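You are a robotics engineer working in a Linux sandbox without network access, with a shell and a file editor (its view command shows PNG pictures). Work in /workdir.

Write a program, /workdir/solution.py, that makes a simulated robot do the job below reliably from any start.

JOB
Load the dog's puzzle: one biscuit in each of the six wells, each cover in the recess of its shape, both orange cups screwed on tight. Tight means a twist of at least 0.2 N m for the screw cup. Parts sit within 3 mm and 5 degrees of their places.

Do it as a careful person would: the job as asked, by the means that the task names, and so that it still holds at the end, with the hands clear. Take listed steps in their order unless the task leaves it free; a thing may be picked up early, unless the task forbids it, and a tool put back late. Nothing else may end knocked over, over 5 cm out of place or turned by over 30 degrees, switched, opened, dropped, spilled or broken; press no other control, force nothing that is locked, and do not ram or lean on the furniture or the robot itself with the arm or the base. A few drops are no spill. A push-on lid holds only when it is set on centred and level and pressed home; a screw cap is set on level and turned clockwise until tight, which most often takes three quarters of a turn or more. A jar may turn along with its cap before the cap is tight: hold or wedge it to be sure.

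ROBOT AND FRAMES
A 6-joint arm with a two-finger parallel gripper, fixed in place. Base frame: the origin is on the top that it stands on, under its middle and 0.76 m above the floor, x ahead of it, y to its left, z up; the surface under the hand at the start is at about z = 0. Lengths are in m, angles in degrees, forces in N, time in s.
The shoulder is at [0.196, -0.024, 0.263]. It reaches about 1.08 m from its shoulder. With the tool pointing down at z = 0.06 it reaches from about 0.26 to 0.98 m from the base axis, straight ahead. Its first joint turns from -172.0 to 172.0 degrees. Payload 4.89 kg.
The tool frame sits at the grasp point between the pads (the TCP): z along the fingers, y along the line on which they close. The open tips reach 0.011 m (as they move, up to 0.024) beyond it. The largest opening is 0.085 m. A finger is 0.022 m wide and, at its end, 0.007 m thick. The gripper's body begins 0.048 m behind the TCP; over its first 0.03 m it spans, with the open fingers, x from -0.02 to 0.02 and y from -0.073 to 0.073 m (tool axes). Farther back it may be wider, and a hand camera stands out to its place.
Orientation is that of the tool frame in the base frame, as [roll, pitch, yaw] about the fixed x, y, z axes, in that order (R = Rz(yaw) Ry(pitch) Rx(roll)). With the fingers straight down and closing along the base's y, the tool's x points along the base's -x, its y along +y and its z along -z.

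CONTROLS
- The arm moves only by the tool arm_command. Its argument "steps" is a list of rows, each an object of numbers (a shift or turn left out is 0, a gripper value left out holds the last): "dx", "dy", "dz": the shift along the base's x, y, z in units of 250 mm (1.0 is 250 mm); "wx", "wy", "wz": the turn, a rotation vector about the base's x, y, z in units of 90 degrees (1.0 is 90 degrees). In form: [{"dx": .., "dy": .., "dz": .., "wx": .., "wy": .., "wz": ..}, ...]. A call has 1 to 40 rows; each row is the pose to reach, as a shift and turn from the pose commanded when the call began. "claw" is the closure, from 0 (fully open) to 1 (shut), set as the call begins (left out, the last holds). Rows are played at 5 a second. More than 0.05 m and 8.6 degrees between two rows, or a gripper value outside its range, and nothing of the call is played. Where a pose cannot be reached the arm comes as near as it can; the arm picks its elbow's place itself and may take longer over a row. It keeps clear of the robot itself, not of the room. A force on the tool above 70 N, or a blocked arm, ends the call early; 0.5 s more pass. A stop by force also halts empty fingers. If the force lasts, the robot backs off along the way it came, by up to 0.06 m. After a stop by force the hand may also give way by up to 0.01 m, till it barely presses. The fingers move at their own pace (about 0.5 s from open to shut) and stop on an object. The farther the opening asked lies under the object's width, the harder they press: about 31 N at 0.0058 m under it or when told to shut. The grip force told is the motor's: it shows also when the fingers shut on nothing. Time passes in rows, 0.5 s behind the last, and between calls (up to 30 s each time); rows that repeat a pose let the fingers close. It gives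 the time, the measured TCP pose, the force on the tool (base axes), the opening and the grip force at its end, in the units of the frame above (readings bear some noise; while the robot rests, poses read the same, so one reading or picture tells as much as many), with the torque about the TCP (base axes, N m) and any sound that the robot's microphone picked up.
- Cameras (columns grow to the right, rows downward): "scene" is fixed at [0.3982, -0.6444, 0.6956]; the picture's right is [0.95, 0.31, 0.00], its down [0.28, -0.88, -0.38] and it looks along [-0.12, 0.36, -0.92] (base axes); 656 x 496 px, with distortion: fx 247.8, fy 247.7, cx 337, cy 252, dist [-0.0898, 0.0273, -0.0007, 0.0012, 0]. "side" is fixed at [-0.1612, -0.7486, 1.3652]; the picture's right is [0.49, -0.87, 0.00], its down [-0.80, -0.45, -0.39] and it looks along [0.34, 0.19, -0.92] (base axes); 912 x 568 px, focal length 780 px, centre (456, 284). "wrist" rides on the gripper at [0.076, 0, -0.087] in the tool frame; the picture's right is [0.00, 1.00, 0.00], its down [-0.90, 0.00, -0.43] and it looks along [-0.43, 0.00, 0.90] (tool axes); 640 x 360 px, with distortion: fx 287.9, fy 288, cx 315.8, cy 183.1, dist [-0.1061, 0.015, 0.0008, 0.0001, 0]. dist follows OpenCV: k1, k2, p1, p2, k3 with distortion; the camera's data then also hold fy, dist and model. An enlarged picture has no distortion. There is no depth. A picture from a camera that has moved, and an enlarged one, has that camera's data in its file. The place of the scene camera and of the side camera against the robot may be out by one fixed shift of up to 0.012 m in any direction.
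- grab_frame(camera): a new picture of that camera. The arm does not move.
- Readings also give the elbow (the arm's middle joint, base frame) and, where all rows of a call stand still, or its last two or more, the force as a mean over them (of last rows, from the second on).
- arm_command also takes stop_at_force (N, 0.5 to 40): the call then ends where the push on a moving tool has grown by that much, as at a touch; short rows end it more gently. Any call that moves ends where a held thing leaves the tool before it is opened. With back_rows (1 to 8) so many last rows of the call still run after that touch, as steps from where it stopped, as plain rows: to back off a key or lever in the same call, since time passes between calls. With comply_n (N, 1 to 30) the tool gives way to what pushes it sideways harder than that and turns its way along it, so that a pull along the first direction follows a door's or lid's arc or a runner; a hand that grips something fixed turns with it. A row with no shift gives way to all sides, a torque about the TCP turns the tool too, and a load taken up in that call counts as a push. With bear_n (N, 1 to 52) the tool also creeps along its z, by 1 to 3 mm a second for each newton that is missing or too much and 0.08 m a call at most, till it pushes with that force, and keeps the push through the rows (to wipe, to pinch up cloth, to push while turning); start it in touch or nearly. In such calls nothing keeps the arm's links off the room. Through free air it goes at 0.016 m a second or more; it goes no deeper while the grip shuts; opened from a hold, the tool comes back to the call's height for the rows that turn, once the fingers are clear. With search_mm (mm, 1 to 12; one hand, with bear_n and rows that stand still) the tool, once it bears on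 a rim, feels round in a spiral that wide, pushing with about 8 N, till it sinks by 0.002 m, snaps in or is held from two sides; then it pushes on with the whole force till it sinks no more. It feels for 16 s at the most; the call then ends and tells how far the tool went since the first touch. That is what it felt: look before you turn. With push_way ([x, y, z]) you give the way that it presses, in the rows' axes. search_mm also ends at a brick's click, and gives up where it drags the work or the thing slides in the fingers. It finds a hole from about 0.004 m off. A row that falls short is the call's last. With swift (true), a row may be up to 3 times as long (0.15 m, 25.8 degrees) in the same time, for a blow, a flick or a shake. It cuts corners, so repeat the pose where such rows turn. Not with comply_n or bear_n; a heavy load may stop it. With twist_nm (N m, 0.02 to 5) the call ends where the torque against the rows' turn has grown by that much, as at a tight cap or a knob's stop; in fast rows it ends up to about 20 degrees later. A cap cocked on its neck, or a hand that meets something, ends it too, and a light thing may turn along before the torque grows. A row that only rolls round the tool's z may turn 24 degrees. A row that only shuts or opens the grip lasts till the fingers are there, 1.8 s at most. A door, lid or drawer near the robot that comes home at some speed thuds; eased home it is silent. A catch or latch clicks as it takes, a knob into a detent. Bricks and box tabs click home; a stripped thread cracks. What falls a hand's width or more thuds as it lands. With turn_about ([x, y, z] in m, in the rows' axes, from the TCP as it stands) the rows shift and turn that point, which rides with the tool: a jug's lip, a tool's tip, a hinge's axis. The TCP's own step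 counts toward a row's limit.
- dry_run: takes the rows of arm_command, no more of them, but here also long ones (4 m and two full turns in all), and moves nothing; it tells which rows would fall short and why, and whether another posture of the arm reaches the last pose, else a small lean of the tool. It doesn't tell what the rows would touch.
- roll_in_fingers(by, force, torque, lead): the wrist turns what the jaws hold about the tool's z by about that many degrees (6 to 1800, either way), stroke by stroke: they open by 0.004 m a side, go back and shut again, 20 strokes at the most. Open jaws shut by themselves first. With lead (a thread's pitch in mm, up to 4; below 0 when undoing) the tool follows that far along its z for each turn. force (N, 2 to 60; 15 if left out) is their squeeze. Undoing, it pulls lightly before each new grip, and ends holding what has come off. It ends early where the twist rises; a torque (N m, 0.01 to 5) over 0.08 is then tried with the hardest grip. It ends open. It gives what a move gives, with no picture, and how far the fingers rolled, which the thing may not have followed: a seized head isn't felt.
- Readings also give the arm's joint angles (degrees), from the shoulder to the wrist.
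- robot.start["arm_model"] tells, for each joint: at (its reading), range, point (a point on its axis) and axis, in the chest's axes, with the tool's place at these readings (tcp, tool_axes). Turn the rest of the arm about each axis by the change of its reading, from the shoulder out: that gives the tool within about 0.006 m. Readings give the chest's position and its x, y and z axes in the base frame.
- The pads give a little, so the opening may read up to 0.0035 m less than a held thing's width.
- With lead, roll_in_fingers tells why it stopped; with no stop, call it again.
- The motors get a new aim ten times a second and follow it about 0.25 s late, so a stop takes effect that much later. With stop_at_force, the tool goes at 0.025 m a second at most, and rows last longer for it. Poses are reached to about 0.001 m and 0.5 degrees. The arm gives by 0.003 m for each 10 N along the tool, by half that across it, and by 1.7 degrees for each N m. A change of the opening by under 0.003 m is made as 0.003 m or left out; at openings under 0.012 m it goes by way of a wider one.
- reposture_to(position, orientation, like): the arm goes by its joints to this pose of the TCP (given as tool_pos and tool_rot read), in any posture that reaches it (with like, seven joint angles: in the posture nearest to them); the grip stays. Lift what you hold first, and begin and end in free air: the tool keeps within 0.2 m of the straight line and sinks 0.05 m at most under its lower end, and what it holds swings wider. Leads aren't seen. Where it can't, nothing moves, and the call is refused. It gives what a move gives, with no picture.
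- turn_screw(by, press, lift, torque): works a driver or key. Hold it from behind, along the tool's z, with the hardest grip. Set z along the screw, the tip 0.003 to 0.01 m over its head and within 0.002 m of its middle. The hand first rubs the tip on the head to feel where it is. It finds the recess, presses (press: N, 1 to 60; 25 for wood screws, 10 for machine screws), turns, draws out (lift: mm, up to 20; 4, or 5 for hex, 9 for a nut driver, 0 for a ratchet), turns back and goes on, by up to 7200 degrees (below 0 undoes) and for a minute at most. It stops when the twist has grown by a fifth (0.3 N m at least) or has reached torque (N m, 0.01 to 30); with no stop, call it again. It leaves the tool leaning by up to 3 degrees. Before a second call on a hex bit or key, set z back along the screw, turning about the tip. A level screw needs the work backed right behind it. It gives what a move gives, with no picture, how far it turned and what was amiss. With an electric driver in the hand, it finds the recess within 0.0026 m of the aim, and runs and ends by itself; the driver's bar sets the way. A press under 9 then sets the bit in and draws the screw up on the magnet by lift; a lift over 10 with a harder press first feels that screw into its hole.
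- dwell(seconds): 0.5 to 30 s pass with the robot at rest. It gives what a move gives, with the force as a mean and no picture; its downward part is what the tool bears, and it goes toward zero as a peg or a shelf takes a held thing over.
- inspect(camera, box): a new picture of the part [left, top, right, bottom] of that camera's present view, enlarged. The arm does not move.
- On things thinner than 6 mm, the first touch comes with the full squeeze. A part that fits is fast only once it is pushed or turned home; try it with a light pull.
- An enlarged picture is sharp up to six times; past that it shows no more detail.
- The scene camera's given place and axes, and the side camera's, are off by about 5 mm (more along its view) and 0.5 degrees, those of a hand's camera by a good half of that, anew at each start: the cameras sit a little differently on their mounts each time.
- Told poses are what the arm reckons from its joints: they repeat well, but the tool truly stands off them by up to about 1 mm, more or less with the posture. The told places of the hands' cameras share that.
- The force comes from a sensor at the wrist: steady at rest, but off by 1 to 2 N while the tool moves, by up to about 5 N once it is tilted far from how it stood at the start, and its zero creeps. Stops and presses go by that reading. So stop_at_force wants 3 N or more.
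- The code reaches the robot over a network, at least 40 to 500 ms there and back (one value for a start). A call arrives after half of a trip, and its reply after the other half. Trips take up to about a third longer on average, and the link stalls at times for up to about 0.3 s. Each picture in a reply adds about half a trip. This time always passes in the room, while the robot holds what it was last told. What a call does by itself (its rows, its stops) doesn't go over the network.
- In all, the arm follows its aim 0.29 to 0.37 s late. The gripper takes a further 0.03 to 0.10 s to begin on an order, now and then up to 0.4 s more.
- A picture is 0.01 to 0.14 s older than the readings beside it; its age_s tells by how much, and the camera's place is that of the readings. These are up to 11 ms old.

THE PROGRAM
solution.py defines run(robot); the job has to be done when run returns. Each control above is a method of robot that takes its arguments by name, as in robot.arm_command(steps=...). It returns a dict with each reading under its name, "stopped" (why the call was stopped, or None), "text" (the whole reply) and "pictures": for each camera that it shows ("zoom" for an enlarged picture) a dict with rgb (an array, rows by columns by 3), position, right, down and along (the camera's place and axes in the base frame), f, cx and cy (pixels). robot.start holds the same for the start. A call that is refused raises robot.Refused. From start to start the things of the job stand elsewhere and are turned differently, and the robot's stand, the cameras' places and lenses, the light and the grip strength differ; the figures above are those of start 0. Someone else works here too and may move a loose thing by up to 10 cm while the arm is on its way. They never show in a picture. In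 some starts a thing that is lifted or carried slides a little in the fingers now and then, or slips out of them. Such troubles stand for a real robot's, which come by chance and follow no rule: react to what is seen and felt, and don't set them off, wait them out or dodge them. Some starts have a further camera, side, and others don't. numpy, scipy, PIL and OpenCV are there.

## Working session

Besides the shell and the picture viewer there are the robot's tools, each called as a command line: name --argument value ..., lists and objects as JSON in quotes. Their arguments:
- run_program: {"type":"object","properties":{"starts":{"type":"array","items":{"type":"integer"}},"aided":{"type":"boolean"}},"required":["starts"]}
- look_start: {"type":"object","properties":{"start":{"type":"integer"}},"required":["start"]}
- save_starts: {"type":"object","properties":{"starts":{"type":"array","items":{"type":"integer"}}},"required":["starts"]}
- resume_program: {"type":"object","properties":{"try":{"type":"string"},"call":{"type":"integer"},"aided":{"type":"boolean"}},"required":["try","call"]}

Start 0 reads:
t: 0.0
tool_pos: [0.0857, -0.6151, 0.2779]
tool_rot: [180.0, 0.0, -180.0]
wrist_force: [0.0, 0.0, 0.0]
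moment: [0.0, 0.0, 0.0]
opening: 0.0852
grasp_force: 0.1
joint angles: [-100.2, 18.8, 0.0, 93.0, 111.8, 90.0, -100.1]
elbow: [0.043, -0.136, 0.6651]
chest position: [-0.0001, -0.0001, 0.2631]
chest axes: [[1.0, 0.0, 0.0], [0.0, 1.0, 0.0], [0.0, 0.0, 1.0]]
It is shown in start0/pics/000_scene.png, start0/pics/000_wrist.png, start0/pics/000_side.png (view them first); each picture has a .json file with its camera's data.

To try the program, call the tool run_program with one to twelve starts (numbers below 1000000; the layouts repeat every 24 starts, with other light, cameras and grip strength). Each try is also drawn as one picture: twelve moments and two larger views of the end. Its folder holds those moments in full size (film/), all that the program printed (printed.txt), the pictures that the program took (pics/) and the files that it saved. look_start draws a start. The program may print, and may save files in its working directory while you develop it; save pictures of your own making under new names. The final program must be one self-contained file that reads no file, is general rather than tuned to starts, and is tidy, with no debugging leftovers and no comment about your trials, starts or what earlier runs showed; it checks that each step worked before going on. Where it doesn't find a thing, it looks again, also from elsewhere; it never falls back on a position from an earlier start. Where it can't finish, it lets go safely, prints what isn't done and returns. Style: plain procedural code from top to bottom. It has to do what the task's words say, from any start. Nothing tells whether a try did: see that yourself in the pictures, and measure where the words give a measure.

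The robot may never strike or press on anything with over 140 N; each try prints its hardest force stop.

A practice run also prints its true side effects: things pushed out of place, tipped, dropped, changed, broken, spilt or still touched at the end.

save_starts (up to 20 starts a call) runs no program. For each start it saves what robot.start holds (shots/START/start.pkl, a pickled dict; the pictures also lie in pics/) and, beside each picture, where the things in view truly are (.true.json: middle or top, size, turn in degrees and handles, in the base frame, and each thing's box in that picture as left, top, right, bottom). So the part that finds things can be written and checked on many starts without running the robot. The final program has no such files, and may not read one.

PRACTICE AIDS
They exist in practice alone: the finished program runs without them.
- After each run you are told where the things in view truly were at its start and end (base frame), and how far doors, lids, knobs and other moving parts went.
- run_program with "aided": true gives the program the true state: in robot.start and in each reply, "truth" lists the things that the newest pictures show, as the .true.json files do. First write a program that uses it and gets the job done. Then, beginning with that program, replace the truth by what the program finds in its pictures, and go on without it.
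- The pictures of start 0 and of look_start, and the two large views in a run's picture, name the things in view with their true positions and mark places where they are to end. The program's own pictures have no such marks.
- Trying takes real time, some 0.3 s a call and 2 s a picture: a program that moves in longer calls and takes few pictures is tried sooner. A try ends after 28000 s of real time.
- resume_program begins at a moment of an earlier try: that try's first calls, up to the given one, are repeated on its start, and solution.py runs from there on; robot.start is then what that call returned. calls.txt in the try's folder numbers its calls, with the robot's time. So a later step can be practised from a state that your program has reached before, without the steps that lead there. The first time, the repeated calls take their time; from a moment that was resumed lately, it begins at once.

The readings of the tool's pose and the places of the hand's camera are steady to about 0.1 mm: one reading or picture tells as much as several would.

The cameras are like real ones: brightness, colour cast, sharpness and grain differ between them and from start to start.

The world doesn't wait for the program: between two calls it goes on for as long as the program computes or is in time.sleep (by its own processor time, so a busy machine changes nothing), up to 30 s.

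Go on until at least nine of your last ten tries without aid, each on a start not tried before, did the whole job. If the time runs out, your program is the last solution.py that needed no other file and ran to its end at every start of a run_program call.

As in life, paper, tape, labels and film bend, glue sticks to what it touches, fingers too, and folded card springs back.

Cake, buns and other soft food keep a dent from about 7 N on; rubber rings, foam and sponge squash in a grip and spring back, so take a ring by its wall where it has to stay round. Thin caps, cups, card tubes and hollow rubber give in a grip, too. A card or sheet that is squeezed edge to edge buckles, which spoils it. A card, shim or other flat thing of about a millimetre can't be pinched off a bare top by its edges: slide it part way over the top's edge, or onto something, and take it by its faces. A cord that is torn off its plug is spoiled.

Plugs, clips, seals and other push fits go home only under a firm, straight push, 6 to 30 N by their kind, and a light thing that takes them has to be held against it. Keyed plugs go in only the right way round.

```bash
cd /workdir && ls -laR . | head -50 && cat start0/pics/*.json; nproc; free -g; python3 -c "import cv2, scipy, numpy; print(cv2.__version__, scipy.__version__, numpy.__version__)"; pip list 2>/dev/null
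```

```text
.:
total 16
drwxr-xr-x  4 agent agent 4096 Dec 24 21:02 .
drwxr-xr-x 22 root  root  4096 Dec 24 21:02 ..
drwxr-xr-x  2 agent agent 4096 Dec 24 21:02 pics
drwxr-xr-x  3 agent agent 4096 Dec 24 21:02 start0

./pics:
total 8
drwxr-xr-x 2 agent agent 4096 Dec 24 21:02 .
drwxr-xr-x 4 agent agent 4096 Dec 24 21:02 ..

./start0:
total 12
drwxr-xr-x 3 agent agent 4096 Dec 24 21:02 .
drwxr-xr-x 4 agent agent 4096 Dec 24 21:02 ..
drwxr-xr-x 2 agent agent 4096 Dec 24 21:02 pics

./start0/pics:
total 1600
drwxr-xr-x 2 agent agent   4096 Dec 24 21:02 .
drwxr-xr-x 3 agent agent   4096 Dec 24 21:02 ..
-rw-r--r-- 1 agent agent    276 Jan  1  1970 000_scene.json
-rw-r--r-- 1 agent agent 459500 Jan  1  1970 000_scene.png
-rw-r--r-- 1 agent agent    200 Jan  1  1970 000_side.json
-rw-r--r-- 1 agent agent 841494 Jan  1  1970 000_side.png
-rw-r--r-- 1 agent agent    271 Jan  1  1970 000_wrist.json
-rw-r--r-- 1 agent agent 308940 Jan  1  1970 000_wrist.png
{"position": [0.3982, -0.6444, 0.6956], "right": [0.9517, 0.307, 0.0], "down": [0.2837, -0.8797, -0.3816], "along": [-0.1171, 0.3632, -0.9243], "f": 247.8, "cx": 337.0, "cy": 252.0, "fy": 247.7, "dist": [-0.0898, 0.0273, -0.0007, 0.0012, 0], "model": "radial", "age_s": 0.033}{"position": [-0.1612, -0.7486, 1.3652], "right": [0.4867, -0.8736, 0.0], "down": [-0.8033, -0.4475, -0.3931], "along": [0.3434, 0.1913, -0.9195], "f": 780.3, "cx": 456.0, "cy": 284.0, "age_s": 0.023}{"position": [0.0103, -0.6145, 0.3639], "right": [-0.0006, 1.0, -0.0], "down": [0.9024, 0.0006, 0.4309], "along": [0.4309, 0.0002, -0.9024], "f": 287.9, "cx": 315.8, "cy": 183.1, "fy": 288.0, "dist": [-0.1061, 0.015, 0.0008, 0.0001, 0], "model": "radial", "age_s": 0.039}2
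               total        used        free      shared  buff/cache   available
Mem:               3           0           3           0           0           3
Swap:              0           0           0
4.12.0 1.16.1 2.3.5
```

View /workdir/start0/pics/000_scene.png

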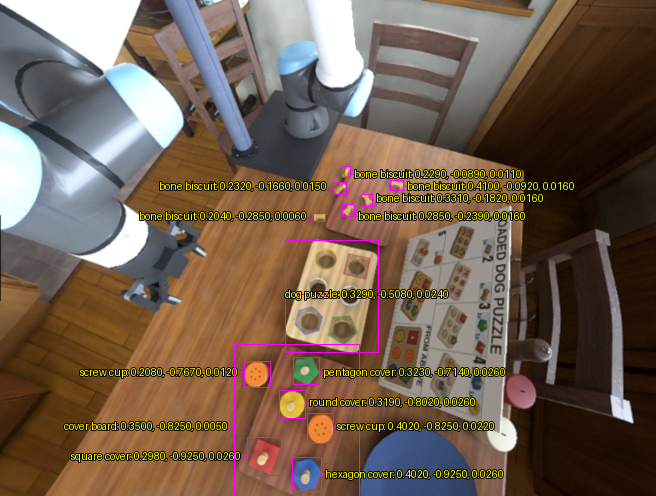

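View /workdir/start0/pics/000_wrist.png

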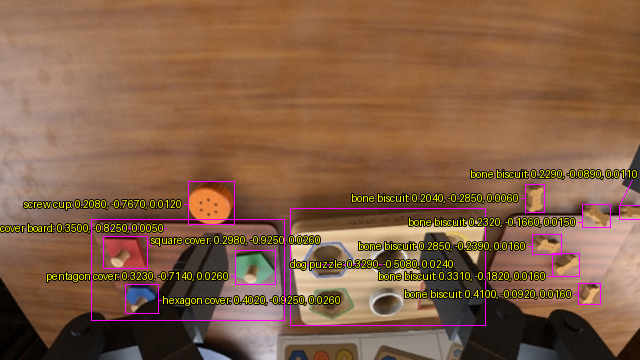

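View /workdir/start0/pics/000_side.png

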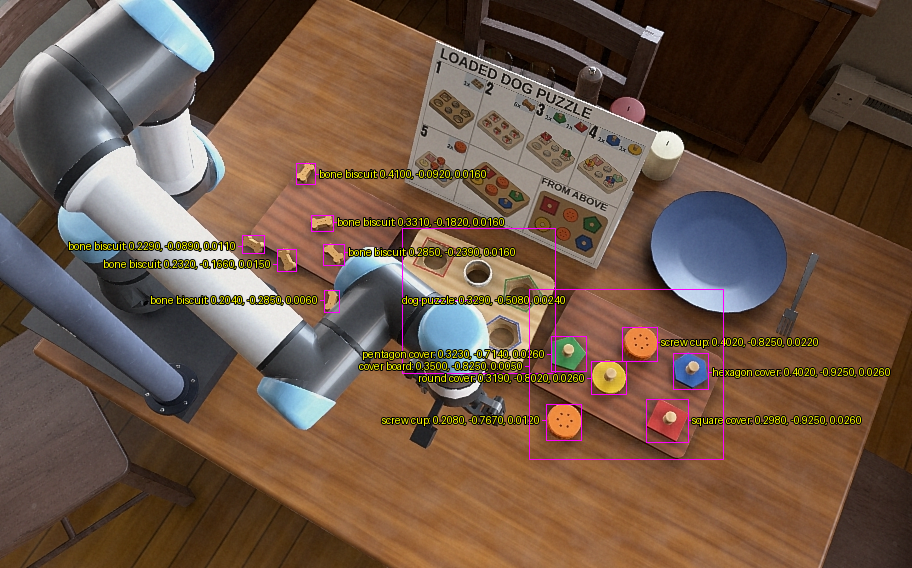

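save_starts --starts '[0,1,2,3,4,5,6,7,8,9,10,11]'

```text
shots/0: start.pkl, pics/000_scene.true.json, pics/000_wrist.true.json, pics/000_side.true.json
shots/1: start.pkl, pics/000_scene.true.json, pics/000_wrist.true.json, pics/000_side.true.json
shots/2: start.pkl, pics/000_scene.true.json, pics/000_wrist.true.json, pics/000_side.true.json
shots/3: start.pkl, pics/000_scene.true.json, pics/000_wrist.true.json, pics/000_side.true.json
shots/4: start.pkl, pics/000_scene.true.json, pics/000_wrist.true.json, pics/000_side.true.json
shots/5: start.pkl, pics/000_scene.true.json, pics/000_wrist.true.json, pics/000_side.true.json
shots/6: start.pkl, pics/000_scene.true.json, pics/000_wrist.true.json, pics/000_side.true.json
shots/7: start.pkl, pics/000_scene.true.json, pics/000_wrist.true.json, pics/000_side.true.json
shots/8: start.pkl, pics/000_scene.true.json, pics/000_wrist.true.json, pics/000_side.true.json
shots/9: start.pkl, pics/000_scene.true.json, pics/000_wrist.true.json, pics/000_side.true.json
shots/10: start.pkl, pics/000_scene.true.json, pics/000_wrist.true.json, pics/000_side.true.json
shots/11: start.pkl, pics/000_scene.true.json, pics/000_wrist.true.json, pics/000_side.true.json
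```

look_start --start 1

```text
t: 0.0
tool_pos: [0.0983, -0.4648, 0.2579]
tool_rot: [-179.9, 0.0, 179.9]
wrist_force: [0.0, 0.0, 0.0]
moment: [0.0, 0.0, 0.0]
opening: 0.0851
grasp_force: 0.1
joint angles: [-102.0, 0.4, 0.0, 118.3, 118.7, 90.0, -101.9]
elbow: [0.0661, -0.0038, 0.6879]
chest position: [-0.0001, -0.0001, 0.2631]
chest axes: [[1.0, 0.0004, 0.0], [-0.0004, 1.0, 0.0], [0.0, 0.0, 1.0]]
pictures: runs/002_start1/pics/000_scene.png, runs/002_start1/pics/000_wrist.png, runs/002_start1/pics/000_side.png
```

save_starts --starts '[12,13,14,15,16,17,18,19,20,21,22,23]'

```text
shots/12: start.pkl, pics/000_scene.true.json, pics/000_wrist.true.json, pics/000_side.true.json
shots/13: start.pkl, pics/000_scene.true.json, pics/000_wrist.true.json, pics/000_side.true.json
shots/14: start.pkl, pics/000_scene.true.json, pics/000_wrist.true.json, pics/000_side.true.json
shots/15: start.pkl, pics/000_scene.true.json, pics/000_wrist.true.json, pics/000_side.true.json
shots/16: start.pkl, pics/000_scene.true.json, pics/000_wrist.true.json, pics/000_side.true.json
shots/17: start.pkl, pics/000_scene.true.json, pics/000_wrist.true.json, pics/000_side.true.json
shots/18: start.pkl, pics/000_scene.true.json, pics/000_wrist.true.json, pics/000_side.true.json
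shots/19: start.pkl, pics/000_scene.true.json, pics/000_wrist.true.json, pics/000_side.true.json
shots/20: start.pkl, pics/000_scene.true.json, pics/000_wrist.true.json, pics/000_side.true.json
shots/21: start.pkl, pics/000_scene.true.json, pics/000_wrist.true.json, pics/000_side.true.json
shots/22: start.pkl, pics/000_scene.true.json, pics/000_wrist.true.json, pics/000_side.true.json
shots/23: start.pkl, pics/000_scene.true.json, pics/000_wrist.true.json, pics/000_side.true.json
```

```bash
cd /workdir && cat shots/0/pics/000_side.true.json; echo; python3 -c "
import pickle
s=pickle.load(open('shots/0/start.pkl','rb'))
for k,v in s.items():
    if k=='pictures':
        for c,p in v.items(): print(c,{a:(b if a!='rgb' else b.shape) for a,b in p.items()})
    else: print(k,repr(v))
"; ls shots/0/pics
```

```text
{"time_s": 0.0, "things": [{"name": "dog puzzle", "centre": [0.329, -0.508, 0.024], "size": [0.28, 0.195, 0.048], "yaw": -85.0, "tilt": 0, "foot_top_z": [0.0, 0.048], "box": [402, 228, 555, 373]}, {"name": "bone biscuit", "centre": [0.331, -0.182, 0.016], "size": [0.041, 0.022, 0.012], "yaw": 133.0, "tilt": 0, "foot_top_z": [0.01, 0.022], "box": [311, 215, 333, 231]}, {"name": "bone biscuit", "centre": [0.204, -0.285, 0.006], "size": [0.041, 0.022, 0.012], "yaw": -162.0, "tilt": 0, "foot_top_z": [0.0, 0.012], "box": [324, 290, 339, 312]}, {"name": "bone biscuit", "centre": [0.41, -0.092, 0.016], "size": [0.041, 0.022, 0.012], "yaw": -1.0, "tilt": 0, "foot_top_z": [0.01, 0.022], "box": [296, 163, 315, 184]}, {"name": "bone biscuit", "centre": [0.229, -0.089, 0.011], "size": [0.041, 0.022, 0.012], "yaw": -92.0, "tilt": 36, "foot_top_z": [0.0, 0.022], "box": [242, 235, 264, 253]}, {"name": "bone biscuit", "centre": [0.232, -0.166, 0.015], "size": [0.041, 0.022, 0.012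], "yaw": 57.0, "tilt": 31, "foot_top_z": [-0.001, 0.03], "box": [277, 249, 296, 271]}, {"name": "bone biscuit", "centre": [0.285, -0.239, 0.016], "size": [0.041, 0.022, 0.012], "yaw": 74.0, "tilt": 0, "foot_top_z": [0.01, 0.022], "box": [323, 244, 344, 265]}, {"name": "square cover", "centre": [0.298, -0.925, 0.026], "size": [0.056, 0.056, 0.031], "yaw": -90.0, "tilt": 0, "foot_top_z": [0.01, 0.041], "box": [646, 399, 688, 442]}, {"name": "pentagon cover", "centre": [0.323, -0.714, 0.026], "size": [0.066, 0.063, 0.031], "yaw": -8.0, "tilt": 0, "foot_top_z": [0.01, 0.041], "box": [551, 336, 586, 371]}, {"name": "round cover", "centre": [0.319, -0.802, 0.026], "size": [0.06, 0.06, 0.031], "yaw": -172.0, "tilt": 0, "foot_top_z": [0.01, 0.041], "box": [591, 361, 626, 394]}, {"name": "hexagon cover", "centre": [0.402, -0.925, 0.026], "size": [0.066, 0.057, 0.031], "yaw": -90.0, "tilt": 0, "foot_top_z": [0.01, 0.041], "box": [673, 353, 708, 389]}, {"name": "screw cup", "centre": [0.208, -0.767, 0.012], "size": [0.059, 0.059, 0.023], "yaw": -128.0, "tilt": 0, "foot_top_z": [0.0, 0.023], "box": [546, 404, 581, 440]}, {"name": "screw cup", "centre": [0.402, -0.825, 0.022], "size": [0.059, 0.059, 0.023], "yaw": -90.0, "tilt": 0, "foot_top_z": [0.01, 0.033], "box": [622, 327, 657, 361]}, {"name": "cover board", "centre": [0.35, -0.825, 0.005], "size": [0.3, 0.21, 0.01], "yaw": -90.0, "tilt": 0, "foot_top_z": [0.0, 0.01], "box": [529, 289, 723, 459]}]}
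stopped None
text 't: 0.0\ntool_pos: [0.0857, -0.6151, 0.2779]\ntool_rot: [180.0, 0.0, -180.0]\nwrist_force: [0.0, 0.0, 0.0]\nmoment: [0.0, 0.0, 0.0]\nopening: 0.0852\ngrasp_force: 0.1\njoint angles: [-100.2, 18.8, 0.0, 93.0, 111.8, 90.0, -100.1]\nelbow: [0.043, -0.136, 0.6651]\nchest position: [-0.0001, -0.0001, 0.2631]\nchest axes: [[1.0, 0.0, 0.0], [0.0, 1.0, 0.0], [0.0, 0.0, 1.0]]'
t 0.0
tool_pos [0.0857, -0.6151, 0.2779]
tool_rot [180.0, 0.0, -180.0]
wrist_force [0.0, 0.0, 0.0]
moment [0.0, 0.0, 0.0]
opening 0.0852
grasp_force 0.1
joint angles [-100.2, 18.8, 0.0, 93.0, 111.8, 90.0, -100.1]
elbow [0.043, -0.136, 0.6651]
chest position [-0.0001, -0.0001, 0.2631]
chest axes [[1.0, 0.0, 0.0], [0.0, 1.0, 0.0], [0.0, 0.0, 1.0]]
scene {'position': array([ 0.3982, -0.6444,  0.6956]), 'right': array([0.9517, 0.307 , 0.    ]), 'down': array([ 0.2837, -0.8797, -0.3816]), 'along': array([-0.1171,  0.3632, -0.9243]), 'f': 247.8, 'cx': 337.0, 'cy': 252.0, 'fy': 247.7, 'dist': array([-0.0898,  0.0273, -0.0007,  0.0012,  0.    ]), 'model': 'radial', 'age_s': 0.033, 'rgb': (496, 656, 3)}
wrist {'position': array([ 0.0103, -0.6145,  0.3639]), 'right': array([-6.e-04,  1.e+00, -0.e+00]), 'down': array([9.024e-01, 6.000e-04, 4.309e-01]), 'along': array([ 4.309e-01,  2.000e-04, -9.024e-01]), 'f': 287.9, 'cx': 315.8, 'cy': 183.1, 'fy': 288.0, 'dist': array([-1.061e-01,  1.500e-02,  8.000e-04,  1.000e-04,  0.000e+00]), 'model': 'radial', 'age_s': 0.039, 'rgb': (360, 640, 3)}
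side {'position': array([-0.1612, -0.7486,  1.3652]), 'right': array([ 0.4867, -0.8736,  0.    ]), 'down': array([-0.8033, -0.4475, -0.3931]), 'along': array([ 0.3434,  0.1913, -0.9195]), 'f': 780.3, 'cx': 456.0, 'cy': 284.0, 'age_s': 0.023, 'rgb': (568, 912, 3)}
arm_model {'at': [-100.16, 18.78, 0.0, 93.0, 111.8, 90.0, -100.15], 'range': [[-170.0, 170.0], [-95.0, 112.0], [0.0, 0.0], [2.0, 164.0], [-66.0, 273.0], [-170.0, 170.0], [-175.0, 175.0]], 'point': [[0.06, 0.0, 0.0], [0.1958, -0.0244, 0.0], [0.1958, -0.0244, 0.0], [0.0427, -0.1359, 0.4024], [-0.0215, -0.4942, 0.2569], [0.1035, -0.5166, 0.2569], [0.0859, -0.6151, 0.1569]], 'axis': [[0.0, 0.0, 1.0], [0.9843, -0.1765, 0.0], [0.0, 0.0, 0.0], [0.9843, -0.1765, 0.0], [-0.9843, 0.1765, 0.0], [0.1765, 0.9843, -0.0002], [-0.0001, -0.0001, -1.0]], 'slides': [False, False, False, False, False, False, False], 'tcp': [0.0858, -0.6151, 0.0149], 'tool_axes': [[-1.0, 0.0003, 0.0001], [0.0003, 1.0, -0.0001], [-0.0001, -0.0001, -1.0]]}
000_scene.json
000_scene.png
000_scene.true.json
000_side.json
000_side.png
000_side.true.json
000_wrist.json
000_wrist.png
000_wrist.true.json
```

```bash
cd /workdir && mkdir -p tmp && cat > tmp/mont.py <<'E'
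import pickle,cv2,numpy as np,json
for cam,(w,h),nc in (('scene',(492,372),4),('side',(608,379),3),('wrist',(480,270),4)):
  for part in (0,1):
    ims=[]
    for s in range(part*12,part*12+12):
        st=pickle.load(open(f'shots/{s}/start.pkl','rb'))
        p=st['pictures'].get(cam)
        im=np.zeros((h,w,3),np.uint8) if p is None else cv2.resize(p['rgb'][:,:,::-1],(w,h),interpolation=cv2.INTER_AREA)
        cv2.putText(im,str(s),(5,25),0,0.8,(0,255,0),2)
        ims.append(im)
    cv2.imwrite(f'tmp/m_{cam}{part}.png',np.vstack([np.hstack(ims[i:i+nc]) for i in range(0,12,nc)]))
for s in range(24):
    st=pickle.load(open(f'shots/{s}/start.pkl','rb'))
    print(s,st['tool_pos'],st['tool_rot'],st['joint angles'],[(c,p['rgb'].shape,p['f'],list(np.round(p['position'],2).tolist())) for c,p in st['pictures'].items()])
E
python3 tmp/mont.py
```

```text
0 [0.0857, -0.6151, 0.2779] [180.0, 0.0, -180.0] [-100.2, 18.8, 0.0, 93.0, 111.8, 90.0, -100.1] [('scene', (496, 656, 3), 247.8, [0.4, -0.64, 0.7]), ('wrist', (360, 640, 3), 287.9, [0.01, -0.61, 0.36]), ('side', (568, 912, 3), 780.3, [-0.16, -0.75, 1.37])]
1 [0.0983, -0.4648, 0.2579] [-179.9, 0.0, 179.9] [-102.0, 0.4, 0.0, 118.3, 118.7, 90.0, -101.9] [('scene', (496, 656, 3), 310.1, [0.4, -0.65, 0.7]), ('wrist', (360, 640, 3), 287.9, [0.02, -0.46, 0.34]), ('side', (568, 912, 3), 730.1, [0.68, -0.79, 1.04])]
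2 [0.4489, -0.3499, 0.2529] [-179.9, 0.0, -179.9] [-56.8, 8.4, 0.0, 110.4, 118.8, 90.0, -56.9] [('scene', (496, 656, 3), 305.0, [0.23, -0.65, 0.7]), ('wrist', (360, 640, 3), 287.9, [0.37, -0.35, 0.34]), ('side', (568, 912, 3), 593.0, [0.63, -0.33, 1.13])]
3 [0.5372, -0.056, 0.3481] [179.8, 0.0, -180.0] [-23.0, -2.4, 0.0, 106.9, 104.3, 89.8, -23.0] [('scene', (496, 656, 3), 306.3, [0.4, 0.49, 0.54]), ('wrist', (360, 640, 3), 287.9, [0.46, -0.06, 0.43]), ('side', (568, 912, 3), 768.6, [0.33, 0.26, 1.11])]
4 [0.483, -0.073, 0.3062] [-180.0, 0.0, -179.9] [-28.0, -8.1, 0.0, 118.4, 110.3, 90.0, -28.1] [('scene', (496, 656, 3), 304.1, [0.06, -0.5, 0.7]), ('wrist', (360, 640, 3), 287.9, [0.41, -0.07, 0.39]), ('side', (568, 912, 3), 703.4, [0.58, -0.66, 1.07])]
5 [0.5673, -0.1327, 0.2776] [180.0, 0.0, 179.9] [-29.4, 7.0, 0.0, 108.0, 114.9, 90.0, -29.4] [('scene', (496, 656, 3), 243.2, [0.4, -0.65, 0.7]), ('wrist', (360, 640, 3), 287.9, [0.49, -0.13, 0.36]), ('side', (568, 912, 3), 780.3, [0.08, -0.47, 1.1])]
6 [0.5131, 0.0211, 0.3114] [180.0, 0.0, 180.0] [-14.5, -4.8, 0.0, 114.6, 109.9, 90.0, -14.5] [('scene', (496, 656, 3), 297.0, [0.4, 0.64, 0.54]), ('wrist', (360, 640, 3), 287.9, [0.44, 0.02, 0.4]), ('side', (568, 912, 3), 555.1, [1.01, 0.07, 1.05])]
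7 [0.5603, 0.099, 0.3389] [-179.9, -0.2, -180.0] [-4.0, 2.1, 0.0, 103.7, 105.6, 90.1, -4.0] [('scene', (496, 656, 3), 277.9, [0.22, -0.64, 0.54]), ('wrist', (360, 640, 3), 287.9, [0.48, 0.1, 0.43]), ('side', (568, 912, 3), 780.3, [0.38, -0.25, 1.14])]
8 [0.5845, 0.1004, 0.2554] [-180.0, 0.0, 180.0] [-3.7, 9.6, 0.0, 108.4, 118.1, 90.0, -3.7] [('scene', (496, 656, 3), 243.8, [0.4, -0.5, 0.7]), ('wrist', (360, 640, 3), 287.9, [0.51, 0.1, 0.34]), ('side', (568, 912, 3), 533.0, [0.35, -0.45, 1.21])]
9 [0.6309, -0.1036, 0.285] [180.0, 0.1, -180.0] [-23.7, 13.8, 0.0, 98.5, 112.4, 90.0, -23.6] [('scene', (496, 656, 3), 263.6, [0.23, -0.65, 0.7]), ('wrist', (360, 640, 3), 287.9, [0.55, -0.1, 0.37]), ('side', (568, 912, 3), 780.3, [0.48, -0.72, 1.05])]
10 [0.6192, 0.0853, 0.3532] [-180.0, 0.0, 180.0] [-5.0, 9.2, 0.0, 93.7, 102.9, 90.0, -5.1] [('scene', (496, 656, 3), 316.6, [0.4, -0.64, 0.7]), ('wrist', (360, 640, 3), 287.9, [0.54, 0.08, 0.44]), ('side', (568, 912, 3), 688.5, [0.27, -0.73, 1.38])]
11 [0.3951, 0.2245, 0.3349] [180.0, 0.0, 180.0] [14.4, -13.4, 0.0, 118.1, 104.7, 90.0, 14.4] [('scene', (496, 656, 3), 343.2, [0.23, -0.49, 0.7]), ('wrist', (360, 640, 3), 287.9, [0.32, 0.22, 0.42]), ('side', (568, 912, 3), 561.1, [0.93, 0.06, 1.08])]
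12 [0.5945, 0.0512, 0.2925] [-179.9, 0.0, -180.0] [-9.0, 7.8, 0.0, 104.6, 112.4, 90.1, -8.9] [('scene', (496, 656, 3), 312.3, [0.06, -0.64, 0.54]), ('wrist', (360, 640, 3), 287.9, [0.52, 0.05, 0.38]), ('side', (568, 912, 3), 729.2, [0.35, -0.2, 1.13])]
13 [0.4759, -0.4239, 0.3037] [-180.0, 0.0, -179.9] [-58.6, 14.8, 0.0, 94.3, 109.1, 90.0, -58.7] [('scene', (496, 656, 3), 263.6, [0.06, -0.5, 0.54]), ('wrist', (360, 640, 3), 287.9, [0.4, -0.42, 0.39]), ('side', (568, 912, 3), 780.3, [0.52, -0.75, 1.46])]
14 [0.521, -0.1231, 0.326] [-180.0, -0.1, -179.9] [-31.3, -2.0, 0.0, 109.8, 107.7, 90.0, -31.3] [('scene', (496, 656, 3), 246.6, [0.06, -0.5, 0.54]), ('wrist', (360, 640, 3), 287.9, [0.45, -0.12, 0.41]), ('side', (568, 912, 3), 649.7, [0.4, -0.69, 1.05])]
15 [0.403, 0.2014, 0.3589] [180.0, 0.0, 179.9] [10.7, -15.1, 0.0, 115.8, 100.6, 90.0, 10.8] [('scene', (496, 656, 3), 281.2, [0.41, -0.64, 0.54]), ('wrist', (360, 640, 3), 287.9, [0.33, 0.2, 0.44]), ('side', (568, 912, 3), 546.7, [0.64, 0.25, 1.08])]
16 [0.4725, -0.3942, 0.3268] [-180.0, 0.0, -180.0] [-57.3, 10.7, 0.0, 95.8, 106.6, 90.0, -57.3] [('scene', (496, 656, 3), 253.1, [0.23, -0.64, 0.54]), ('wrist', (360, 640, 3), 287.9, [0.4, -0.39, 0.41]), ('side', (568, 912, 3), 607.0, [0.39, -0.59, 1.08])]
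17 [0.3937, 0.1794, 0.3118] [180.0, 0.0, 180.0] [7.5, -16.4, 0.0, 123.7, 107.3, 90.0, 7.6] [('scene', (496, 656, 3), 305.9, [0.4, -0.49, 0.54]), ('wrist', (360, 640, 3), 287.9, [0.32, 0.18, 0.4]), ('side', (568, 912, 3), 506.2, [0.6, -0.23, 1.17])]
18 [0.4262, -0.0753, 0.3124] [-180.0, 0.0, -180.0] [-32.6, -17.2, 0.0, 124.2, 107.0, 90.0, -32.6] [('scene', (496, 656, 3), 335.4, [0.23, -0.64, 0.54]), ('wrist', (360, 640, 3), 287.9, [0.35, -0.08, 0.4]), ('side', (568, 912, 3), 780.3, [0.9, -0.25, 1.43])]
19 [0.5206, 0.4646, 0.3532] [-180.0, 0.0, -179.9] [33.4, 21.2, 0.0, 78.2, 99.4, 90.0, 33.4] [('scene', (496, 656, 3), 315.7, [0.22, -0.49, 0.54]), ('wrist', (360, 640, 3), 287.9, [0.44, 0.46, 0.44]), ('side', (568, 912, 3), 596.3, [0.79, -0.04, 1.08])]
20 [0.0941, -0.5567, 0.3133] [180.0, 0.0, 180.0] [-100.4, 9.5, 0.0, 99.3, 108.9, 90.0, -100.4] [('scene', (496, 656, 3), 258.2, [0.23, -0.5, 0.7]), ('wrist', (360, 640, 3), 287.9, [0.02, -0.56, 0.4]), ('side', (568, 912, 3), 675.3, [0.55, -0.73, 1.07])]
21 [0.6207, 0.1077, 0.3538] [-180.0, 0.1, 180.0] [-2.7, 9.8, 0.0, 92.9, 102.8, 90.0, -2.7] [('scene', (496, 656, 3), 316.6, [0.22, -0.64, 0.7]), ('wrist', (360, 640, 3), 287.9, [0.54, 0.11, 0.44]), ('side', (568, 912, 3), 563.2, [0.36, -0.38, 1.1])]
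22 [0.5535, 0.0078, 0.2747] [-179.9, 0.0, 179.9] [-14.8, 3.0, 0.0, 112.9, 115.9, 90.0, -14.7] [('scene', (496, 656, 3), 280.3, [0.4, 0.64, 0.7]), ('wrist', (360, 640, 3), 287.9, [0.48, 0.01, 0.36]), ('side', (568, 912, 3), 528.4, [0.72, -0.01, 1.12])]
23 [0.4001, -0.3924, 0.3546] [180.0, 0.0, -179.9] [-64.1, 2.7, 0.0, 100.7, 103.4, 90.0, -64.1] [('scene', (496, 656, 3), 327.0, [0.22, -0.64, 0.7]), ('wrist', (360, 640, 3), 287.9, [0.32, -0.39, 0.44]), ('side', (568, 912, 3), 758.9, [0.47, -0.76, 1.08])]
```

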